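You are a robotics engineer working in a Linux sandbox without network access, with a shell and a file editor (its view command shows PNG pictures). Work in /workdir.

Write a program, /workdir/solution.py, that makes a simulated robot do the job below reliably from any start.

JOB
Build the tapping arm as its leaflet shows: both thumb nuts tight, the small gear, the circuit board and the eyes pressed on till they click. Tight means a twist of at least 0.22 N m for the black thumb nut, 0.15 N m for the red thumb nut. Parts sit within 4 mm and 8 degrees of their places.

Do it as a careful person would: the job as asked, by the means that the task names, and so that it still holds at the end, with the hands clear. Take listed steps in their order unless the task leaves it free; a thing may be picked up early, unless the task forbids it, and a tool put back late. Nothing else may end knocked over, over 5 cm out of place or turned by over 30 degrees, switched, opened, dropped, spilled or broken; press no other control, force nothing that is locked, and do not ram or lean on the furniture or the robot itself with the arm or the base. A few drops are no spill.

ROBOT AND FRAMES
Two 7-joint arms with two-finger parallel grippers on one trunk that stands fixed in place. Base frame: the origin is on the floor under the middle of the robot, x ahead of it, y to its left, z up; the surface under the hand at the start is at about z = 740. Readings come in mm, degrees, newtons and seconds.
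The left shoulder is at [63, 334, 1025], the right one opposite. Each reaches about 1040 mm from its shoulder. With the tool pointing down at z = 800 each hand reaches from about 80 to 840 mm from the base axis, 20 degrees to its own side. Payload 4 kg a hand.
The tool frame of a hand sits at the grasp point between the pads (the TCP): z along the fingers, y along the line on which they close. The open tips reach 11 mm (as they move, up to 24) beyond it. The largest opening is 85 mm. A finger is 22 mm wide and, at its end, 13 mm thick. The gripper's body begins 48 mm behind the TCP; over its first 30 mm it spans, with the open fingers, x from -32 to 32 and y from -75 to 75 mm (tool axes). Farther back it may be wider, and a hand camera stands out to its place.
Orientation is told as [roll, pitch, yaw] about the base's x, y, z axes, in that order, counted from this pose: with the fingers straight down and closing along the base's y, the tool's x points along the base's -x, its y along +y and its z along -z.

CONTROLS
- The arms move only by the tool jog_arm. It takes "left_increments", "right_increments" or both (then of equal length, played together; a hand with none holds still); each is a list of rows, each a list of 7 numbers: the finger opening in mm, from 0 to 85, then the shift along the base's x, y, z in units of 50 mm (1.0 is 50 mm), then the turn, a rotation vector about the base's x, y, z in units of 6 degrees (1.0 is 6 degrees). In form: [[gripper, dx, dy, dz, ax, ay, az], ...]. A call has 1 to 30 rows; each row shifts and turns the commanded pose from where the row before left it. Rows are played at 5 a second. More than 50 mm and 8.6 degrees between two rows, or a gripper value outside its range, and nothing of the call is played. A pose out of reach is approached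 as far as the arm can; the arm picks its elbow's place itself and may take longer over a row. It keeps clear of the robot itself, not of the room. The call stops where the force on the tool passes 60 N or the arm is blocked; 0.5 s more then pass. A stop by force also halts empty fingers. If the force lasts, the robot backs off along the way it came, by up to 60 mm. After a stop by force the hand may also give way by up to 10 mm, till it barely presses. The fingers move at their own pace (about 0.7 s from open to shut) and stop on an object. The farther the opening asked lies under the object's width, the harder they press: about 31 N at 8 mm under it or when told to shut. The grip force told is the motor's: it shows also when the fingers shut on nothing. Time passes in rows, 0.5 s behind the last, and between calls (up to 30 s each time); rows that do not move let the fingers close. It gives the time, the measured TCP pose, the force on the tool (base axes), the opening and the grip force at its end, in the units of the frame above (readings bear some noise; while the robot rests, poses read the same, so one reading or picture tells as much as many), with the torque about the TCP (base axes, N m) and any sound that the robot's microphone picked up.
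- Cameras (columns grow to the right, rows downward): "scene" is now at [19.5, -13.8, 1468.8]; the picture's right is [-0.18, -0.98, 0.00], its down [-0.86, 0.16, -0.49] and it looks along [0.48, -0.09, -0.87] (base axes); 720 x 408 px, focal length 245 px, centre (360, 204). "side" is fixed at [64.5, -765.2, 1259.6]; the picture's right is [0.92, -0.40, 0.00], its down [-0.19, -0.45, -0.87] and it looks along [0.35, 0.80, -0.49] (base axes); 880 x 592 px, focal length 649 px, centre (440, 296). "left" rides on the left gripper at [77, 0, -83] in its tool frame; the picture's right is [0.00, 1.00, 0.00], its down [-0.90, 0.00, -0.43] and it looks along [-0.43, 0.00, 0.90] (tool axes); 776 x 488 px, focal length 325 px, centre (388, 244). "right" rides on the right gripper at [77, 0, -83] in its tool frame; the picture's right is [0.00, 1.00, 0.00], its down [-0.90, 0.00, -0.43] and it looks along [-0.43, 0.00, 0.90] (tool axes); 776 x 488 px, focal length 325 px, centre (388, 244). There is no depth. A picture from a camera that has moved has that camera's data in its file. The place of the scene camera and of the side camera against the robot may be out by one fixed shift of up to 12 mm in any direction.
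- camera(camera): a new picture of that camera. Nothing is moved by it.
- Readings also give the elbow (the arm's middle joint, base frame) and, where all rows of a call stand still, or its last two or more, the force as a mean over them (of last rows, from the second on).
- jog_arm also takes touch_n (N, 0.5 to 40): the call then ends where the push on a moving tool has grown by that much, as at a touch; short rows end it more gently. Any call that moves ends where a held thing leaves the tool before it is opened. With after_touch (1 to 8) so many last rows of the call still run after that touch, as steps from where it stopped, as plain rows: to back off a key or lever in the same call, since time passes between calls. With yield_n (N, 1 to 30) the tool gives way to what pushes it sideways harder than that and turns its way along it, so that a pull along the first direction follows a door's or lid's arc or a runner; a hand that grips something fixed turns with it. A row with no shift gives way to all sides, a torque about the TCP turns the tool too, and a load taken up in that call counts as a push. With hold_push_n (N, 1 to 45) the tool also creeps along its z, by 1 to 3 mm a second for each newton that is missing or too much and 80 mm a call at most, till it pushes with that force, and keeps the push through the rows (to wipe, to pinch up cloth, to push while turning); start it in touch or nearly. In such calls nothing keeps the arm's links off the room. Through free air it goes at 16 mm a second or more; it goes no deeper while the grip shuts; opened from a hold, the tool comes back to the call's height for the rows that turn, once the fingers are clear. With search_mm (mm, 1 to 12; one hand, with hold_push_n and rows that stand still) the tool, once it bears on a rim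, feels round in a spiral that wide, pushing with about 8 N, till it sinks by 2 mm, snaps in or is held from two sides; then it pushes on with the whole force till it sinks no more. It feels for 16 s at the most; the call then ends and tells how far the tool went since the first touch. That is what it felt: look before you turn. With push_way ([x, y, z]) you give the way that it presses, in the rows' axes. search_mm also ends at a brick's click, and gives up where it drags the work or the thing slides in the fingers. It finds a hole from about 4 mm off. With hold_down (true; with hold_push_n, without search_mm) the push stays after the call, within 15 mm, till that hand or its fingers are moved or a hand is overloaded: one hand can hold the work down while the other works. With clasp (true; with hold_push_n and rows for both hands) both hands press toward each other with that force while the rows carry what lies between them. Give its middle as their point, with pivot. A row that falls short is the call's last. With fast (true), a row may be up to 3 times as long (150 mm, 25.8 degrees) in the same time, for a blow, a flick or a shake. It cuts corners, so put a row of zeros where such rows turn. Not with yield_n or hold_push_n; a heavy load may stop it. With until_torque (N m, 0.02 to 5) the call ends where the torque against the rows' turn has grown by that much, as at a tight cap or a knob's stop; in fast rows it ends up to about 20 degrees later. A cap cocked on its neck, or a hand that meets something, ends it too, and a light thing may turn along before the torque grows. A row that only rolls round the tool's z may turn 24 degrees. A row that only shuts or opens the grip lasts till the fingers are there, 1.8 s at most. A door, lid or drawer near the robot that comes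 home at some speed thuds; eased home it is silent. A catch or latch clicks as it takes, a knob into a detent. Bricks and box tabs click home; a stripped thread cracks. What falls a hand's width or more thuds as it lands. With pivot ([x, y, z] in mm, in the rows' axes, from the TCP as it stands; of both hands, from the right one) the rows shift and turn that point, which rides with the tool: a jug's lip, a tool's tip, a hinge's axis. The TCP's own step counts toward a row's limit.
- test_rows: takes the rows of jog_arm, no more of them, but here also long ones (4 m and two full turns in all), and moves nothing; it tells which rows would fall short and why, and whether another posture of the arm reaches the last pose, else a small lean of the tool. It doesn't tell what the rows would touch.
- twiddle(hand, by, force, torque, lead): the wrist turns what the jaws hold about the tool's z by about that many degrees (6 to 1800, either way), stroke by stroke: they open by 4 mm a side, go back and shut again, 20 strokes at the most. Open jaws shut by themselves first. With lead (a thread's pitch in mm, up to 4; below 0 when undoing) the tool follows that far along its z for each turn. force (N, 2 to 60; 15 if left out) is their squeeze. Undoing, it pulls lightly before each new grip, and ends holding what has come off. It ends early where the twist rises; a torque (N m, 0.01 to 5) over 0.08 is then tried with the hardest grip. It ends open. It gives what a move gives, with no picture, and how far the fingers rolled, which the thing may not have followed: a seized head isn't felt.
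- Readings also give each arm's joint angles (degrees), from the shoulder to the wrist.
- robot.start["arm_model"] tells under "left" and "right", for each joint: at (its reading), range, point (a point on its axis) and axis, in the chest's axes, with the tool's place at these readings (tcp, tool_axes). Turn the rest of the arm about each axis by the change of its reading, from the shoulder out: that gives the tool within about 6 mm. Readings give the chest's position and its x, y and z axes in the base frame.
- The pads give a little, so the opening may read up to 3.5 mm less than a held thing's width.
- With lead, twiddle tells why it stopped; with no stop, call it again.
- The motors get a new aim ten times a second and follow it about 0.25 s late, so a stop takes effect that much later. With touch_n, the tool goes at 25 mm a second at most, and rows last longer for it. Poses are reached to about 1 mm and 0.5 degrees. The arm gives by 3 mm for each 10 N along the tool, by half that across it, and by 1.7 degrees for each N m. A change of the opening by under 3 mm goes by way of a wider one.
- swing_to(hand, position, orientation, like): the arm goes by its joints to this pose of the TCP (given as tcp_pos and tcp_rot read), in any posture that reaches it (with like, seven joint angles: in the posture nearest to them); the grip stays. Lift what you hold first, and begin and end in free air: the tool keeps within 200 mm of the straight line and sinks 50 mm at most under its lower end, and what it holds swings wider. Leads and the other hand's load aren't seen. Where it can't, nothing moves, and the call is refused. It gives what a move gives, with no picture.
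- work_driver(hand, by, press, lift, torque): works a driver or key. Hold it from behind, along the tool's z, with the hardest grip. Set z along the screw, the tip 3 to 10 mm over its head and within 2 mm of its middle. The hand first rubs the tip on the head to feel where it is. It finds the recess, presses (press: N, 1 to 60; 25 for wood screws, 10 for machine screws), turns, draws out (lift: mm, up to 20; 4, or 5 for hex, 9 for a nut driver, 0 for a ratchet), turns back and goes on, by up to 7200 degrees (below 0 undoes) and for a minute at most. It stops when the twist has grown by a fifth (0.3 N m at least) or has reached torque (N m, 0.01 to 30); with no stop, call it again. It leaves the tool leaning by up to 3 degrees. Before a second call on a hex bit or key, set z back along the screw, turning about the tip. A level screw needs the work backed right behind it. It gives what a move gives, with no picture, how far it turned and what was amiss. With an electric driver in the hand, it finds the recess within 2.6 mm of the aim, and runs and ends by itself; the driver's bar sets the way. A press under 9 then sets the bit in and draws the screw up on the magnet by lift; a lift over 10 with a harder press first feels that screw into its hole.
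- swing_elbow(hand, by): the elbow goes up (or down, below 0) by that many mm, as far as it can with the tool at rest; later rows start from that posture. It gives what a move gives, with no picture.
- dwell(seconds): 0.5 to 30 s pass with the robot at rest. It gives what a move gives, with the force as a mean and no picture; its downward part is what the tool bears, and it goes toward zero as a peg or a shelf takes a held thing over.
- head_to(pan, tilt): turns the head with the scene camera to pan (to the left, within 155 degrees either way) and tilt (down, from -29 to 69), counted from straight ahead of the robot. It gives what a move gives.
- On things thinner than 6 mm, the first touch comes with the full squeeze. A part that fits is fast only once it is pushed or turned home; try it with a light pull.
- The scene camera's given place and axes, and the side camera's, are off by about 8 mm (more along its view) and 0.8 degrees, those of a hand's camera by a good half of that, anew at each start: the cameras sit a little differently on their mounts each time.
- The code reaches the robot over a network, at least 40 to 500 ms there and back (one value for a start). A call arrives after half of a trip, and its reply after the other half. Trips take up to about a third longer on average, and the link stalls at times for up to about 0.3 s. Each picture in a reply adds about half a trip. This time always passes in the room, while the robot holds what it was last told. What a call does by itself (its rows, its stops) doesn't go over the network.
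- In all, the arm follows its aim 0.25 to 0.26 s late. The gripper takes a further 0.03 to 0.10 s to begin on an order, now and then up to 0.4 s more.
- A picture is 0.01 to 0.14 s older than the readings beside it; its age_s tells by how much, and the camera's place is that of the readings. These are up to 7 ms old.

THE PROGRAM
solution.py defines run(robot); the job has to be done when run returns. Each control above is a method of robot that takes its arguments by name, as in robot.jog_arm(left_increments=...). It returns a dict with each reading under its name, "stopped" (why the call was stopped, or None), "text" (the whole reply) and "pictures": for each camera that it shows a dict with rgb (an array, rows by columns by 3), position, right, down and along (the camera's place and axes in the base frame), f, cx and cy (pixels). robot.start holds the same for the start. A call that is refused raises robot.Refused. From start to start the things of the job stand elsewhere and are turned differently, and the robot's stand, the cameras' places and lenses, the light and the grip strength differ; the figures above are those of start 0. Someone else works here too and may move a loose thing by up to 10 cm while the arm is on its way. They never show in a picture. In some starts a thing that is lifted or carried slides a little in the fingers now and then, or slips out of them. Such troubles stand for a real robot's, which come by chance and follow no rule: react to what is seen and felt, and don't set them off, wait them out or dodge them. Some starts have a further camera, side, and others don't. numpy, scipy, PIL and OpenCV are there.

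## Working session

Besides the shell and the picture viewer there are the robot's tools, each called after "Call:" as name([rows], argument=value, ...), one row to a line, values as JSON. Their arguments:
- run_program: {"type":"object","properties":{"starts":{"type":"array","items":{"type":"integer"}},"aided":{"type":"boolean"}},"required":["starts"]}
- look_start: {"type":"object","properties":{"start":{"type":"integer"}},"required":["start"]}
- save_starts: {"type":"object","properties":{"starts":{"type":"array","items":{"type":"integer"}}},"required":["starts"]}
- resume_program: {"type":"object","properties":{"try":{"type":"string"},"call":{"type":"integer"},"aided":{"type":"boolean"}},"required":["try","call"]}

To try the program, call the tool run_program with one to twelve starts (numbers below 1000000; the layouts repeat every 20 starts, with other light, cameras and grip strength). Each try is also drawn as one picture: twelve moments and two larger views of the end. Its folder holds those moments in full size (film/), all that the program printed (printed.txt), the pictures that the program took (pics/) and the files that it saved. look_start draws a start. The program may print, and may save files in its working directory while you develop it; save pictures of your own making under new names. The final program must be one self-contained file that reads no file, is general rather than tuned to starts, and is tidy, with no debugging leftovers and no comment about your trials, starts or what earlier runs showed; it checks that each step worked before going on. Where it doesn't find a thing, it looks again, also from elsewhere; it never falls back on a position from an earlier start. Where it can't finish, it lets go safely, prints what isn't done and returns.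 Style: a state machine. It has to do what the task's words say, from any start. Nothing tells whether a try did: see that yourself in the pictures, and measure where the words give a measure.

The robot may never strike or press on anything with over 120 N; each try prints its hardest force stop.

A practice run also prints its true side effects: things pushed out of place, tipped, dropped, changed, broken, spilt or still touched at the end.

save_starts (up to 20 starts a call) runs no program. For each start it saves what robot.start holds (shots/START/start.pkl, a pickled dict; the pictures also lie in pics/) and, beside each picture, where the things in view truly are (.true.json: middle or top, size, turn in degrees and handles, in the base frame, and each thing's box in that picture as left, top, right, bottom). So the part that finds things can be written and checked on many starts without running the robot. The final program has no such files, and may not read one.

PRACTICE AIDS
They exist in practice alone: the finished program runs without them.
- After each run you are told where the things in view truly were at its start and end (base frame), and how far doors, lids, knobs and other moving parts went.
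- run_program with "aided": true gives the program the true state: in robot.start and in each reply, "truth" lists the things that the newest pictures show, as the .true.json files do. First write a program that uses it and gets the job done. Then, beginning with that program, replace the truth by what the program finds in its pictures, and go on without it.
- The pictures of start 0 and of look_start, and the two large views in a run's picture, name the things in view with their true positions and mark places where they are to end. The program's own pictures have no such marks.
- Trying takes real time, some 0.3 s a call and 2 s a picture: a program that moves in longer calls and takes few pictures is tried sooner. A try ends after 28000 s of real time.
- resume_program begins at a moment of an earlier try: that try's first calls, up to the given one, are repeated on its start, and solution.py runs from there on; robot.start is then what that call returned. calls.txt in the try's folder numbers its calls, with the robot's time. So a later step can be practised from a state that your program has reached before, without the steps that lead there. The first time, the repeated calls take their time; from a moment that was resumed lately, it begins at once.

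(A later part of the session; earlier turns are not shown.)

```bash
cd /workdir && cat src/00_head.py src/10_geom.py src/20_kit.py
```

```text
import dataclasses
import functools
import itertools
import math
import re

import cv2
import numpy as np
from scipy.optimize import linear_sum_assignment
from scipy.spatial.transform import Rotation
# --------------------------------------------------------------------------
# Frames and solids (mm and degrees; a pose is a 4 x 4 matrix)
# --------------------------------------------------------------------------

def pose(position=(0, 0, 0), axes=None, yaw=0.0):
    T = np.eye(4)
    c, s = math.cos(math.radians(yaw)), math.sin(math.radians(yaw))
    T[:3, :3] = [[c, -s, 0], [s, c, 0], [0, 0, 1]] if axes is None else axes
    T[:3, 3] = position
    return T


def turn(rotation_vector):
    return Rotation.from_rotvec(np.radians(rotation_vector)).as_matrix()


def turn_between(A, B):
    """Rotation vector (base axes) that takes the axes of pose A to those of B."""
    return np.degrees(Rotation.from_matrix(B[:3, :3] @ A[:3, :3].T).as_rotvec())


def inverse(T):
    return pose(-T[:3, :3].T @ T[:3, 3], T[:3, :3].T)


def apply(T, points):
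    return np.asarray(points, float) @ T[:3, :3].T + T[:3, 3]


def shifted(T, by):
    return pose(T[:3, 3] + by, T[:3, :3])


def nudged(T, six):
    """T after a shift (first three) and a turn (last three) in its own axes."""
    return T @ pose(six[:3], turn(six[3:]))


def yaw_of(T):
    return math.degrees(math.atan2(T[1, 0], T[0, 0]))


def tilt_of(T):
    return math.degrees(math.acos(np.clip(T[2, 2], -1, 1)))


def wrap(angle, period=360.0):
    return (angle + period / 2) % period - period / 2


def unit(v):
    v = np.asarray(v, float)
    return v / np.maximum(np.linalg.norm(v, axis=-1, keepdims=True), 1e-9)


def circle(radius, centre=(0, 0)):
    count = int(np.clip(radius * 5 + 0.37, 20, 64))
    a = np.arange(count) * 2 * np.pi / count
    return np.c_[np.cos(a), np.sin(a)] * radius + centre


def rectangle(length, width, centre=(0, 0)):
    return np.array([[-1, -1], [1, -1], [1, 1], [-1, 1]]) * [length / 2, width / 2] + centre


def star(teeth, tip, root, tip_share, root_share):
    """Outline of a gear or a thumb nut, with a tooth on the x axis."""
    a = np.array([-tip_share / 2, tip_share / 2, 0.5 - root_share / 2, 0.5 + root_share / 2])
    a = (np.arange(teeth)[:, None] + a).ravel() * 2 * np.pi / teeth
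    return np.c_[np.cos(a), np.sin(a)] * np.tile([tip, tip, root, root], teeth)[:, None]


def along_outline(outline, z, step):
    """Points on a closed outline at height z, their tangents and outward normals."""
    points, tangents = [], []
    for a, b in zip(outline, np.roll(outline, -1, 0)):
        count = max(1, int(np.linalg.norm(b - a) / step + 0.37))
        points.append(a + (b - a) * ((np.arange(count) + 0.5) / count)[:, None])
        tangents.append(np.tile(unit(b - a), (count, 1)))
    p, t = np.vstack(points), np.vstack(tangents)
    zero = np.zeros(len(p))
    return np.c_[p, zero + z], np.c_[t, zero], np.c_[t[:, 1], -t[:, 0], zero]


class Solid:
    """An upright box or cylinder. `edges` names those that show in a picture:
    t for the top rim, b for the bottom rim, s for the sides."""

    def __init__(self, round_, centre, half, colour, edges):
        self.round, self.colour, self.edges = round_, colour, edges
        self.centre, self.half = np.array(centre, float), np.array(half, float)

    def outline(self):
        if self.round:
            return circle(self.half[0], self.centre[:2])
        return rectangle(*(2 * self.half[:2]), self.centre[:2])

    def corners(self):
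        rim = self.outline()
        return np.vstack([np.c_[rim, np.full(len(rim), self.centre[2] + s * self.half[2])]
                          for s in (-1, 1)])

    def distance(self, points):
        """Signed distance of points from the surface."""
        p = points - self.centre
        if self.round:
            q = np.stack([np.hypot(p[..., 0], p[..., 1]), np.abs(p[..., 2])], -1) - self.half[1:]
        else:
            q = np.abs(p) - self.half
        return np.sqrt((np.maximum(q, 0) ** 2).sum(-1)) + np.minimum(q.max(-1), 0)

    def covers(self, points, eye, swell=0.0):
        """Up to which share of the way from each point to the eye the solid, grown by `swell`, reaches."""
        p, d, half = points - self.centre, eye - points, self.half + swell
        d = np.where(np.abs(d) < 1e-9, 1e-9, d)
        ta, tb = (-half - p) / d, (half - p) / d
        enter, leave = np.minimum(ta, tb).max(1), np.maximum(ta, tb).min(1)
        if self.round:
            a, b = (d[:, :2] ** 2).sum(1), (p[:, :2] * d[:, :2]).sum(1)
            root = np.sqrt(np.maximum(b * b - a * ((p[:, :2] ** 2).sum(1) - half[0] ** 2), 0))
            enter, leave = np.maximum(enter, (-b - root) / a), np.minimum(leave, (-b + root) / a)
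        return leave * ((leave > np.maximum(enter, 0)) & (enter < 1))


def box(length, width, z0, z1, colour, at=(0, 0), edges="tbs"):
    return Solid(False, (*at, (z0 + z1) / 2), (length / 2, width / 2, (z1 - z0) / 2), colour, edges)


def cylinder(diameter, z0, z1, colour, at=(0, 0), edges="tbs"):
    radius = diameter / 2
    return Solid(True, (*at, (z0 + z1) / 2), (radius, radius, (z1 - z0) / 2), colour, edges)


class Shape:
    """Solids plus marks: level outlines (holes, labels, teeth) as (outline, z), on the underside for z = 0."""

    def __init__(self, solids, marks=(), step=1.5):
        self.solids, self.step = solids, step
        self.corners = np.vstack([s.corners for s in solids])
        self.low, self.high = self.corners.min(0), self.corners.max(0)
        self.radius = np.hypot(*self.corners[:, :2].T).max()
        self.middle = (self.low + self.high) / 2
        rims = []
        for s in solids:
            for key, side in (("t", 1), ("b", -1)):
                if key in s.edges:
                    p, t, out = along_outline(s.outline(), s.centre[2] + side * s.half[2], step)
                    rims.append((p, t, 0.3 * (out - [0, 0, side])))
        self.rims, self.marks = rims, [(z, *along_outline(outline, z, step)[:2]) for outline, z in marks]

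    def edges(self, eye):
        """Edge points as seen from the eye, their tangents, and a point just off each."""
        found = self.rims + [(p, t, np.tile([0, 0, 0.3 if z else -0.3], (len(p), 1)))
                             for z, p, t in self.marks if (eye[2] > z) == (z > 0)]
        for s in self.solids:
            if "s" not in s.edges:
                continue
            feet = s.outline()
            if s.round:
                way = eye[:2] - s.centre[:2]
                spread = math.acos(min(1.0, s.half[0] / max(np.linalg.norm(way), 1e-9)))
                a = math.atan2(way[1], way[0]) + np.array([spread, -spread])
                feet = s.centre[:2] + s.half[0] * np.c_[np.cos(a), np.sin(a)]
            count = max(1, int(2 * s.half[2] / self.step + 0.37))
            z = s.centre[2] + s.half[2] * ((2 * np.arange(count) + 1) / count - 1)
            p = np.c_[np.repeat(feet, count, 0), np.tile(z, len(feet))]
            found.append((p, np.tile([0.0, 0, 1], (len(p), 1)), 0.3 * unit((p - s.centre) * [1, 1, 0])))
        p, t, off = (np.vstack(column) for column in zip(*found))
        return p, t, p + off

    def underside(self):
        """Points all over the bottom of each solid."""
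        grid = np.mgrid[self.low[0]:self.high[0]:4, self.low[1]:self.high[1]:4].reshape(2, -1).T
        layers = [(s, np.c_[grid, np.full(len(grid), s.centre[2] - s.half[2])]) for s in self.solids]
        return np.vstack([self.corners[::2]] + [points[s.distance(points) < 0.1] for s, points in layers])

    def surface(self):
        """Points spread evenly over the surface, their normals, and their colours."""
        points = np.random.default_rng(0).uniform(self.low - 1, self.high + 1, (80000, 3))
        points = points[np.abs(self.distance(points) - 0.2) < 0.2][:400]
        normals = unit(np.transpose([self.distance(points + d) - self.distance(points - d) for d in 0.05 * np.eye(3)]))
        nearest = np.argmin([s.distance(points) for s in self.solids], 0)
        return np.float32(points), np.float32(normals), np.array([s.colour for s in self.solids])[nearest]

    def wires(self):
        """Edge points, their tangents, the normals of the two faces that meet there, and whether
        those are parts of one round side."""
        up, found = np.array([0, 0, 1.0]), []
        for p, t, off in self.rims:
            found.append((p, t, unit(off * [1, 1, 0]), -unit(off * up), 0))
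        found += [(p, t, *[up if z else -up] * 2, 0) for z, p, t in self.marks]
        for s in (s for s in self.solids if "s" in s.edges):
            feet = s.outline()[::2 if s.round else 1]
            out = np.c_[unit(np.roll(feet, -1, 0) - feet)[:, ::-1] * [1, -1], np.zeros(len(feet))]
            for z in np.arange(self.step / 2 - s.half[2], s.half[2], self.step) + s.centre[2]:
                found.append((np.c_[feet, np.full(len(feet), z)], up, out, np.roll(out, 1, 0), s.round))
        p, t, one, other, round_ = (np.vstack([np.broadcast_to(row[k], row[0].shape) for row in found]) for k in range(5))
        bare = np.flatnonzero(self.distance(p + 0.3 * (one + other)) > 0.1)
        some = np.random.default_rng(0).permutation(bare)[:450]
        return *(np.float32(column[some]) for column in (p, t, one, other)), round_[some, 0] > 0

    def distance(self, points):
        return np.min([s.distance(points) for s in self.solids], 0)

    def hides(self, points, eye, swell=0.0):
        return np.any([s.covers(points, eye, swell) > 0 for s in self.solids], 0)


class Assembly:
    """Shapes that move as one, each with its pose in their common frame."""

    def __init__(self, bodies):
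        self.bodies = bodies

    def edges(self, eye):
        found = [(T, *shape.edges(apply(inverse(T), eye))) for shape, T in self.bodies]
        found = [(apply(T, points), tangents @ T[:3, :3].T, apply(T, beside)) for T, points, tangents, beside in found]
        return [np.vstack(column) for column in zip(*found)]

    def hides(self, points, eye):
        return hidden(points, eye, self.bodies, 0.0)


def hidden(points, eye, bodies, swell=1.0):
    """Which points (base frame) lie behind the bodies, each a (shape, pose)."""
    behind = np.zeros(len(points), bool)
    for shape, T in bodies:
        behind |= shape.hides(apply(inverse(T), points), apply(inverse(T), eye), swell)
    return behind


# --------------------------------------------------------------------------
# The kit and the workplace. Every shape stands on z = 0 of its own frame.
# --------------------------------------------------------------------------

TABLE = 740.0
PLATE = 18.0
POST, FORK, SOCKET, CUP = (-65, 20), (5, 20), (80, 47.7), (90, -40)
MOTOR_BAY, BATTERY_BAY = (-65, -17), (12, -40)
POST_TOP = 92.0


def cradle(at, length, width, gap, top, wall=2.7):
    stub = (length - gap) / 2
    ends = [box(wall, width + 2 * wall, PLATE, top, "black", (at[0] + s * (length + wall) / 2, at[1]))
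            for s in (-1, 1)]
    return ends + [box(stub, wall, PLATE, top, "black",
                       (at[0] + s * (gap + stub) / 2, at[1] + r * (width + wall) / 2))
                   for s in (-1, 1) for r in (-1, 1)]


BASE = Shape([
    box(239.4, 139.5, 0.5, 17.4, "grey", edges="tb"),
    cylinder(7.8, PLATE, 89, "steel", POST, "s"), cylinder(6, 89, POST_TOP, "steel", POST, ""),
    box(9.2, 31.4, PLATE, 57.3, "black", FORK),
    *(box(9.2, 4.6, 57.3, 66, "black", (FORK[0], FORK[1] + s * 13.4)) for s in (-1, 1)),
    box(43, 14, PLATE, 22, "black", SOCKET), cylinder(31.9, PLATE, 33.5, "purple", (89.5, -39.8)),
    *cradle(MOTOR_BAY, 41.7, 21.7, 22.7, 25.8), *cradle(BATTERY_BAY, 49.7, 27.7, 26.6, 24.9)], step=2.0)

LEAFLET = Shape([box(197 - front, 420, 0, min(265, (front + 3) / 0.545), "paper", (front / 2, 0))
                 for front in range(0, 147, 3)])
FACE = Shape([box(302, 420, -1, 0, "paper", (151, 0), "t")], step=4.0)
FACE_ON_LEAFLET = pose((-96, 0, 0), turn([0, -61.4, 0]))

BLOCK = Shape([box(36, 36, 0, 40, "brown")], [(circle(6), 40)])

# What stands round the bench, seen from the bench's near left corner.
BENCH_DEPTH = 486
BENCH = Shape([box(BENCH_DEPTH, 1500, -1, 0, "wood", (BENCH_DEPTH / 2, -750), "t")], step=6.0)
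SURROUNDINGS = Shape([
    box(430, 600, 0, 88, "white", (255, 324)), cylinder(206, 0, 188, "green", (245, 200)),
    box(430, 300, 0, 340, "white", (255, 520)), box(180, 700, 0, 92, "black", (396, -1146)),
    box(180, 600, 0, 112, "black", (396, -1186)), box(60, 600, 0, 520, "white", (460, -1236)),
    box(230, 600, 0, 10, "black", (148, -1146)), box(100, 2600, 0, 900, "white", (BENCH_DEPTH + 50, -400))])


class Grip:
    """Jaws `width` apart at `point`, closing along `across` (None: any way), their tips
    `floor` above the part's underside and moved `aside` along the pads. A grip that is
    not `firm` only serves to get the part out of a tight place."""

    def __init__(self, width, floor, across=None, point=(0, 0), aside=0.0, firm=True):
        self.width, self.floor, self.across, self.firm = width, floor, across, firm
        self.point, self.aside = np.array(point, float), aside


class Kind:
    """A sort of part. It serves as well after a turn by `period` (0: any turn), and if it
    is `two_sided`, upside down."""

    def __init__(self, shape, period, grips, teeth=0, two_sided=False):
        self.shape, self.period, self.grips = shape, period, grips
        self.teeth, self.two_sided = teeth, two_sided


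def washer(diameter, height, hole, colour, floor):
    shape = Shape([cylinder(diameter, 0, height, colour)], [(circle(hole), z) for z in (0, height)], 1.0)
    return Kind(shape, 0, [Grip(diameter, floor)], two_sided=True)


def toothed(outline, height, hole, colour, width, floor):
    radii = np.hypot(*outline.T)
    marks = list(itertools.product((outline, circle(hole)), (0, height)))
    shape = Shape([cylinder(1.6 * radii.max() + 0.4 * radii.min(), 0, height, colour, edges="")], marks, 1.0)
    return Kind(shape, 0, [Grip(width, floor)], len(outline) // 4, two_sided=True)


KINDS = {
    "motor": Kind(Shape([box(40, 20, 0, 25, "blue"), cylinder(12, 25, 27, "steel", edges="t"),
                         cylinder(5, 27, 39, "steel", edges="ts"), box(30, 20.2, 7, 18, "white", edges="")], step=1.0),
                  180, [Grip(40, 10, 0), Grip(20, 10, 90)]),
    "battery": Kind(Shape([box(48, 26, 0, 19, "yellow"), box(38, 18, 18.9, 19.1, "black", edges="")],
                          [(rectangle(38, 18), 19)], 1.0),
                    180, [Grip(26, 8.5, 90), Grip(48, 8.5, 0)]),
    "board": Kind(Shape([box(50, 26, 6.5, 8.3, "green", edges="t"), box(50, 26, 0, 6.5, "black", edges="bs"),
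                         box(44, 15, -0.1, 0.1, "green", edges=""), box(12, 12, 8.3, 9.7, "black", edges="t"),
                         *(cylinder(5, 8.3, 12, "white", (s * 16, 0), "") for s in (-1, 1))],
                        [(rectangle(44, 15), 0)], 1.0),
                  180, [Grip(26, 2, 90), *(Grip(50, 2, 0, aside=aside) for aside in (0, 7, -7))]),
    "small gear": toothed(star(18, 12.1, 9.8, 0.3, 0.3), 13, 2.6, "red", 21, 3),
    "spacer": washer(21, 29, 4.4, "orange", 14),
    "big gear": toothed(star(42, 27.3, 24.9, 0.3, 0.3), 10, 4.35, "white", 51, 2),
    "upper arm": Kind(Shape([box(110, 20, 0, 13, "teal"), *(cylinder(28, 0, 13, "teal", (s * 55, 0)) for s in (-1, 1)),
                             cylinder(6, 13, 38, "steel", (55, 0), "s")],
                            [(circle(4.6, (-55, 0)), z) for z in (0, 13)], 1.0),
                      360, [Grip(20, 2, 90, (-27, 0)), Grip(20, 2, 90, (-8, 0)), Grip(20, 2, 90, (25, 0), firm=False),
                            Grip(28, 2, 90, (-55, 0), firm=False), Grip(6, 16, None, (55, 0), firm=False)]),
    "ring": washer(24, 9, 4.4, "brass", 2),
    "black nut": toothed(star(8, 17, 13.9, 0.23, 0.37), 14, 4.4, "black", 34, 3),
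    "forearm": Kind(Shape([box(75, 20, 0, 14, "white"), cylinder(26, 0, 14, "white", (-37.5, 0)),
                           cylinder(25, 0, 14, "white", (37.5, 0)), box(18, 52, 0, 13, "white", (7.5, 0)),
                           cylinder(22.4, 13.9, 14.1, "purple", (37.5, 0), ""),
                           *(cylinder(4.5, 13, 20, "steel", (7.5, s * 17), "") for s in (-1, 1))],
                          [(circle(r, (x, 0)), z) for r, x in ((3.4, -37.5), (5.5, 37.5)) for z in (0, 14)]
                          + [(circle(11.2, (37.5, 0)), 14)], 1.0),
                    360, [Grip(20, 2, 90, (-15.4, 0)), Grip(52, 2, 90, (7.5, 0)),
                          *(Grip(18, 2, 0, (7.5, s * 24), firm=False) for s in (-1, 1)),
                          *(Grip(25.5, 2, 90, (s * 40, 0), firm=False) for s in (-1, 1))]),
    "tapper": Kind(Shape([cylinder(16, 66, 90, "purple"), cylinder(10, 12, 66, "steel", edges="s"),
                          cylinder(7, 0, 12, "steel", edges="")], step=1.0),
                   0, [Grip(16, 70)]),
    "red nut": toothed(star(8, 13, 10.7, 0.22, 0.34), 12, 3.4, "red", 26, 3),
    "eye": Kind(Shape([cylinder(17, 0, 8, "white", edges="bs"), cylinder(13, 8, 12.5, "white", edges=""),
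                       cylinder(9.4, 12.5, 13.4, "black", edges="t")], step=1.0), 0, [Grip(17, 2.5)]),
}


@dataclasses.dataclass(eq=False)
class Step:
    """A part and its seat on its parent. Its guide begins `entry` above the seat. It is pressed
    till it `clicks`, or its thread takes `thread` above the seat and is turned up to `torque`."""

    name: str
    parent: str
    seat: np.ndarray
    entry: float
    clicks: bool = False
    thread: float = 0.0
    lead: float = 0.0
    torque: float = 0.0

    @property
    def rest(self):
        """Between which heights above its seat the part comes to rest when it is just lowered."""
        return self.thread, self.entry - 3 if self.clicks else self.thread


STEPS = [
    Step("battery", "base", pose((*BATTERY_BAY, PLATE)), 7),
    Step("motor", "base", pose((*MOTOR_BAY, PLATE)), 7.5),
    Step("board", "base", pose((*SOCKET, PLATE)), 3.5, clicks=True),
    Step("small gear", "motor", pose((0, 0, 27.5)), 11.5, clicks=True),
    Step("spacer", "base", pose((*POST, PLATE)), 74),
    Step("big gear", "base", pose((*POST, 47)), 45),
    Step("upper arm", "base", pose((POST[0] + 55, POST[1], 57.5)), 34.5),
    Step("ring", "base", pose((*POST, 71)), 21),
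    Step("black nut", "base", pose((*POST, 80)), 12, thread=7, lead=1.25, torque=0.3),
    Step("forearm", "upper arm", pose((55, 0, 13.3), yaw=-53.13) @ pose((37.5, 0, 0)), 25),
    Step("tapper", "forearm", pose((37.5, 0, -52)), 66),
    Step("red nut", "upper arm", pose((55, 0, 27.5)), 10.5, thread=6, lead=1.0, torque=0.21),
    Step("eye", "forearm", pose((7.5, 17, 14)), 6, clicks=True),
    Step("eye", "forearm", pose((7.5, -17, 14)), 6, clicks=True),
]
```

```bash
cd /workdir && cat src/30_space.py src/35_plan.py
```

```text
# --------------------------------------------------------------------------
# Where a hand can be. A stance is (x, y, z, yaw, lean): the fingers close along
# a level line and lean about it.
# --------------------------------------------------------------------------

SIDES = {"left": 1, "right": -1}
UPPER_ARM, LOWER_ARM, HAND_LENGTH = 421.0, 314.0, 309.5
MARGINS = (1.5, 3, 5, 8, 12, 20)
UP = np.array([0, 0, 1.0, 0, 0])


def tool_axes(stances):
    stances = np.asarray(stances, float)
    turns = Rotation.from_euler("yz", stances[..., [4, 3]], degrees=True)
    return turns.as_matrix() * [-1, 1, -1]


def tool_pose(stance):
    return pose(stance[:3], tool_axes(stance))


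def stance_of(tool, near_yaw):
    yaw = near_yaw + wrap(math.degrees(math.atan2(-tool[0, 1], tool[1, 1])) - near_yaw)
    return np.r_[tool[:3, 3], yaw, math.degrees(math.atan2(tool[2, 0], -tool[2, 2]))]


def tip_reach(opening):
    """How far the finger tips stand beyond the TCP."""
    return math.sqrt(57.0 ** 2 - (opening / 2 - 5.7) ** 2) - 32.65


def skin(xs, ys, zs, step):
    axes = [np.linspace(a, b, max(2, math.ceil((b - a) / step) + 1)) for a, b in (xs, ys, zs)]
    grid = np.stack(np.meshgrid(*axes), -1).reshape(-1, 3)
    return grid[((grid == grid.min(0)) | (grid == grid.max(0))).any(1)]


def finger_boxes(opening):
    reach, half = tip_reach(opening), opening / 2
    one = [((-11, 11), (half, half + 14), (reach - 38, reach)),
           ((-20, 20), (half + 2, half + 30), (reach - 60, reach - 36)),
           ((-14, 14), (max(half + 30, 45), max(half + 34, 72)), (-80, -18))]
    return one + [(xs, (-ys[1], -ys[0]), zs) for xs, ys, zs in one]


HAND_BOXES = [((-32, 32), (-45, 45), (-80, -48)), ((-60, -35), (-30, 30), (-105, -70)),
              ((55, 105), (-20, 20), (-108, -62)), ((30, 85), (-47, 47), (-150, -122))]
WRIST = np.vstack([np.c_[circle(46), np.full(64, z)][::3] for z in range(-80, -370, -20)])


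@functools.lru_cache(None)
def hand_points(opening):
    """Points on the hand (tool frame), and which of them are on the finger ends."""
    boxes = finger_boxes(opening)
    points = np.vstack([skin(*b, 4 if k % 3 == 0 else 7) for k, b in enumerate(boxes)]
                       + [skin(*b, 9) for b in HAND_BOXES] + [WRIST])
    return points, points[:, 2] > tip_reach(opening) - 35


def shoulder_of(side):
    return np.array([60.0, 330.0 * SIDES[side], 1025.0])


def wrist_from_shoulder(side, stances):
    stances = np.asarray(stances, float)
    return stances[..., :3] - HAND_LENGTH * tool_axes(stances)[..., 2] - shoulder_of(side)


def twist_of(side, stances):
    """Roll of the last joint with the elbow up; its stops lie near 0 and 360."""
    way = wrist_from_shoulder(side, stances)
    return np.asarray(stances)[..., 3] - np.degrees(np.arctan2(way[..., 1], way[..., 0]))


def unwound(side, stances):
    """The same stances, with the yaw counted so that it lies between the stops."""
    stances = np.array(stances, float)
    stances[..., 3] -= 360 * (twist_of(side, stances) // 360)
    return stances


def strain(side, stances, slack=0.0):
    """0 for easy stances, more toward the arm's limits, infinite beyond them."""
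    way = wrist_from_shoulder(side, stances)
    span, spare = np.linalg.norm(way, axis=-1), 180 - np.abs(twist_of(side, stances) - 180)
    cost = (np.clip((330 - span) / 75, 0, None) ** 2 + np.clip((span - 670) / 55, 0, None) ** 2
            + np.clip((45 - spare) / 35, 0, None) ** 2)
    possible = (span > 257 - slack) & (span < 730 + slack / 3) & (spare > 18 - 2 * slack) & (way[..., 0] > 40)
    return np.where(possible, cost, np.inf)


class Relief:
    """The heights of all that stands on and round the bench, a cell to the mm."""

    CORNER, SIZE = np.array([-100, -1000]), np.array([1400, 2000])

    def __init__(self, bodies):
        corners = [apply(T, solid.corners) for shape, T in bodies for solid in shape.solids]
        self.patches = sorted(((c[:, 2].max(), c[:, :2]) for c in corners), key=lambda patch: patch[0])
        self.grown = {}

    def heights(self, points, margin):
        """The highest thing within `margin` of each point, seen from above."""
        if margin not in self.grown:
            cells = np.zeros(self.SIZE[::-1], np.uint16)
            for top, outline in self.patches:
                wide = (outline[:, None] + margin * circle(1.0)).reshape(-1, 2) - self.CORNER
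                cv2.fillConvexPoly(cells, cv2.convexHull(np.rint(wide).astype(np.int32)), int(top * 10))
            self.grown[margin] = cells
        cell = np.clip((points[..., :2] - self.CORNER + 0.5).astype(int), 0, self.SIZE - 1)
        return self.grown[margin][cell[..., 1], cell[..., 0]] / 10

    def clearance(self, stances, opening, load=None, margins=MARGINS):
        """For each stance the widest of the margins that hand and load keep."""
        stances = np.atleast_2d(stances)
        local, on_finger = hand_points(round(opening))
        if load is not None:
            local, on_finger = np.vstack([local, load]), np.r_[on_finger, np.zeros(len(load), bool)]
        points = local @ tool_axes(stances).transpose(0, 2, 1) + stances[:, None, :3]
        widest = np.zeros(len(stances))
        open_ = np.flatnonzero((points[..., 2] - np.where(on_finger, 0.5, 6)).min(1) > TABLE)
        for margin in margins:
            gap = np.where(on_finger, 0.5, min(margin, 10))
            open_ = open_[(points[open_, :, 2] - gap > self.heights(points[open_], margin)).all(1)]
            widest[open_] = margin
        return widest


def between(a, b, step=15.0):
    count = math.ceil(max(np.linalg.norm((b - a)[:3]), 1.8 * abs(b[3] - a[3]), 3 * abs(b[4] - a[4])) / step)
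    return np.linspace(a, b, count + 2)


def at_height(stance, z):
    return np.r_[stance[:2], z, stance[3:]]


def find_route(side, start, goal, relief, opening, load=None, lowest=0.0):
    """Stances up, across and down to the goal that keep clear of everything, or None."""
    middle = (start + goal) / 2
    nearer = shoulder_of(side)[0] + 260
    bends = [[]] + [[np.r_[middle[0] - back, middle[1:]]] for back in (70, 140, -70)]
    bends += [[np.r_[max(nearer, s[0] - back), s[1:]] for s in (start, goal)] for back in (100, 200)]
    bends += [[np.r_[start[:3], goal[3:]]], [np.r_[goal[:3], start[3:]]]]
    bends += [[np.r_[x, s[1:]], np.r_[x, s[1:3], goal[3:]], np.r_[x, goal[1:]]]
              for s in (start, middle) for x in (nearer + 40, nearer + 140, nearer + 260)]
    floor = max(min(start[2], goal[2]), lowest)
    slack = next((s for s in (5, 10, 20) if np.isfinite(strain(side, start, s - 2))), 40)
    options = [(rise + 45 * k ** 0.5, floor + rise, bend) for k, bend in enumerate(bends)
               for rise in (0, 20, 40, 65, 90, 120, 160, 220, 290)]
    for margin in (20, 8, 3):
        for _, z, bend in sorted(options, key=lambda option: option[0]):
            legs = [at_height(start, max(z, start[2])), *(at_height(b, z) for b in bend),
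                    at_height(goal, max(z, goal[2]))]
            stances = np.vstack([between(a, b) for a, b in zip(legs, legs[1:])])
            if not np.isfinite(strain(side, stances, slack)).all():
                continue
            if all(relief.clearance(part, opening, load, (margin,)).all() for part in (stances[::4], stances)):
                return legs + [goal]
    return None


# --------------------------------------------------------------------------
# Choosing a hand and a grasp
# --------------------------------------------------------------------------

LEANS = (0, 8, -8, 16, -16, 24, -24, 32, 40)
PLAY_AT_PICK, PLAY_AT_PLACE = 12.0, 8.0
HOVER, ABOVE_ENTRY = 55.0, 16.0
CRAMP = {0: np.inf, 1.5: 6.0, 3: 2.5, 5: 1.2, 8: 0.6, 12: 0.25, 20: 0.0}


@dataclasses.dataclass
class Grasp:
    cost: float
    side: str
    grip: Grip
    pick: np.ndarray
    place: np.ndarray


def grip_stance(grip, T, yaw, lean):
    """The stance in which the jaws hold the upright part at T."""
    a = math.radians(lean)
    pinch = apply(T, [*grip.point, grip.floor + 11 * abs(math.sin(a)) + 12 * math.cos(a)])
    offset = tool_axes([0, 0, 0, yaw, lean]) @ [0, 0, 12 - tip_reach(grip.width)]
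    return np.r_[pinch + offset + apply(pose(yaw=yaw), (grip.aside, 0, 0)), yaw, lean]


def stance_costs(side, stances, relief, opening):
    """How hard each stance is for the arm, and how cramped for the hand."""
    cost = strain(side, stances) + strain(side, stances + 28 * UP)
    easy = np.isfinite(cost)
    if easy.any():
        cost[easy] += [CRAMP[margin] for margin in relief.clearance(stances[easy], opening)]
    return cost


def grip_options(side, kind, grip, T, lean, relief, play):
    """Stances for this grip, and what each costs."""
    yaws = np.arange(0, 360, 15) if grip.across is None else grip.across + np.array([-90, 90])
    stances = unwound(side, [grip_stance(grip, T, yaw_of(T) + yaw, lean) for yaw in yaws])
    cost = stance_costs(side, stances, relief, grip.width + play)
    if kind.period and lean:
        points, on_finger = hand_points(round(grip.width))
        for k in np.flatnonzero(np.isfinite(cost)):
            if kind.shape.distance(apply(inverse(T) @ tool_pose(stances[k]), points[~on_finger])).min() < 5:
                cost[k] = np.inf
    return stances, cost


class Planner:
    """Plans how one part gets to its seat. Grasps like those that have failed count as dearer."""

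    def __init__(self, part, relief, seat):
        self.part, self.kind, self.relief, self.seat = part, part.kind, relief, seat
        self.known = {}

    def options(self, side, grip, T, lean, play):
        key = side, grip, T.tobytes(), lean, play
            self.known[key] = grip_options(side, self.kind, grip, T, lean, self.relief, play)

    def grasps(self, source, target):
        """The ways to carry the part from `source` to `target`, the best first."""
        fitting, found = target is self.seat, []
        grips = [(rank, grip) for rank, grip in enumerate(self.kind.grips) if grip.firm or not fitting]
        leans = (0,) if fitting and self.part.step.thread else LEANS
        for side, (rank, grip), lean in itertools.product(SIDES, grips, leans):
            picks, pick_cost = self.options(side, grip, source, lean, PLAY_AT_PICK)
            pick_cost = pick_cost + strain(side, picks + HOVER * UP) / 4
            if not np.isfinite(pick_cost).any():
                continue
            places, place_cost = self.options(side, grip, target, lean, PLAY_AT_PLACE)
            for failed in self.part.failures:
                if failed.side == side and failed.grip is grip:
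                    pick_cost = pick_cost + 0.5 + (np.abs(picks - failed.pick)[:, 3:].max(1) < 20)
            cost = pick_cost[:, None] + place_cost + np.abs(picks[:, None, 3] - places[:, 3]) / 400
            if self.kind.period == 360:
                cost[~np.eye(len(cost), dtype=bool)] = np.inf
            cost += abs(lean) / 10 + 0.5 * rank + max(0, -SIDES[side] * source[1, 3]) / 120
            for i, j in zip(*np.unravel_index(np.argsort(cost, None)[:3], cost.shape)):
                if np.isfinite(cost[i, j]):
                    found.append(Grasp(cost[i, j], side, grip, picks[i], places[j]))
        return sorted(found, key=lambda grasp: grasp.cost)

    def best(self, source, target):
        """The best of them for which there is a clear route, or None."""
        rise = (self.part.step.entry if target is self.seat else 0) + ABOVE_ENTRY
        for grasp in self.grasps(source, target)[:12]:
            load = apply(inverse(tool_pose(grasp.pick)) @ source, self.kind.shape.underside)
            if find_route(grasp.side, grasp.pick, grasp.place + rise * UP, self.relief, grasp.grip.width, load):
                return grasp
        return None

    def free_spots(self, bench, count=6):
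        """Poses on the open bench where the part can be set down to be taken anew."""
        radius, spots = self.kind.shape.radius, []
        grid = apply(bench, [(x, y, 0) for x in np.arange(radius + 15, 330, 15) for y in range(-820, -40, 15)])
        for margin in (radius + 35, radius + 20, radius + 8):
            free = grid[self.relief.heights(grid, margin) == 0]
            far = sum(np.linalg.norm(free - T[:3, 3], axis=1) for T in (self.seat, self.part.pose))
            for point in free[np.argsort(far + 2 * np.abs(free[:, 0] - 480))]:
                if len(spots) < count and all(np.linalg.norm(point - spot) > 60 for spot in spots):
                    spots.append(point)
        turns = range(0, self.kind.period or 90, 90)
        return [pose(spot, yaw=yaw_of(self.seat) + turn_) for spot in spots for turn_ in turns]

    def plan(self, bench):
        """The next grasp, and the spot to which it takes the part (None for its seat)."""
        direct = self.best(self.part.pose, self.seat)
        lowest, plan = direct.cost - 3 if direct else np.inf, (direct, None)
        for spot in self.free_spots(bench) if lowest > 5 and not self.part.socket else ():
            first = self.best(self.part.pose, spot)
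            second = first and first.cost < lowest and self.best(spot, self.seat)
            if second and max(first.cost, second.cost + 2) < lowest:
                lowest, plan = max(first.cost, second.cost + 2), (first, spot)
        return plan


def centred(held, grip):
    """A part's pose in the tool frame, once the closing jaws have drawn it to their middle."""
    if grip.across is not None:
        across = held[:3, :3] @ [math.cos(math.radians(grip.across)), math.sin(math.radians(grip.across)), 0]
        askew = np.degrees(np.cross(across, [0, np.sign(across[1]), 0]))
        held = held @ pose((*grip.point, 0)) @ pose(axes=turn(askew @ held[:3, :3])) @ pose((*-grip.point, 0))
    return shifted(held, (0, -apply(held, (*grip.point, grip.floor))[1], 0))


def delivery(kind, held, goal, near_yaw):
    """The stance, with about that yaw, in which the held part comes to stand at the goal."""
    angle = near_yaw - stance_of(goal @ inverse(held), near_yaw)[3]
    if kind.period:
        angle = kind.period * round(angle / kind.period)
    stance = stance_of(goal @ pose(yaw=angle) @ inverse(held), near_yaw)
    stance[:3] += goal[:3, 3] - (tool_pose(stance) @ held)[:3, 3]
    return stance


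def best_delivery(grasp, kind, held, goal, relief):
    """The best of all such stances for the part as it now sits in the jaws, or None."""
    yaws = grasp.place[3] + np.arange(0, 360, kind.period or 15)
    stances = unwound(grasp.side, [delivery(kind, held, goal, yaw) for yaw in yaws])
    cost = stance_costs(grasp.side, stances + 1.5 * UP, relief, grasp.grip.width + PLAY_AT_PLACE - 2)
    cost += np.abs(stances[:, 3] - grasp.place[3]) / 30
    return stances[cost.argmin()] if np.isfinite(cost.min()) else None


# --------------------------------------------------------------------------
# Choosing where to look from
# --------------------------------------------------------------------------

LENS = np.array([77.0, 0, -83])
SIGHT = unit([-0.3, 0, 0.95])


def viewpoints(side, target, distance, relief, screens, aside=0.0):
    """Stances from which the hand's camera sees the target from that far, the best first.
    The target lies `aside` from the picture's middle."""
    stances = np.array([(0, 0, 0, yaw, lean) for yaw in range(0, 360, 20)
                        for lean in (-30, -18, -6, 6, 18, 30, 42)], float)
    axes = tool_axes(stances)
    sight = distance * SIGHT + [0, aside, 0]
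    stances[:, :3] = target - axes @ (LENS + sight)
    stances = unwound(side, stances)
    cost = strain(side, stances) + np.abs(stances[:, 4] - 10) / 25
    easy = np.isfinite(cost) & ~hidden(target - axes @ sight, target, screens, 15)
    easy[easy] = relief.clearance(stances[easy], 85, margins=(20,)) > 0
    return stances[easy][np.argsort(cost[easy])]
```

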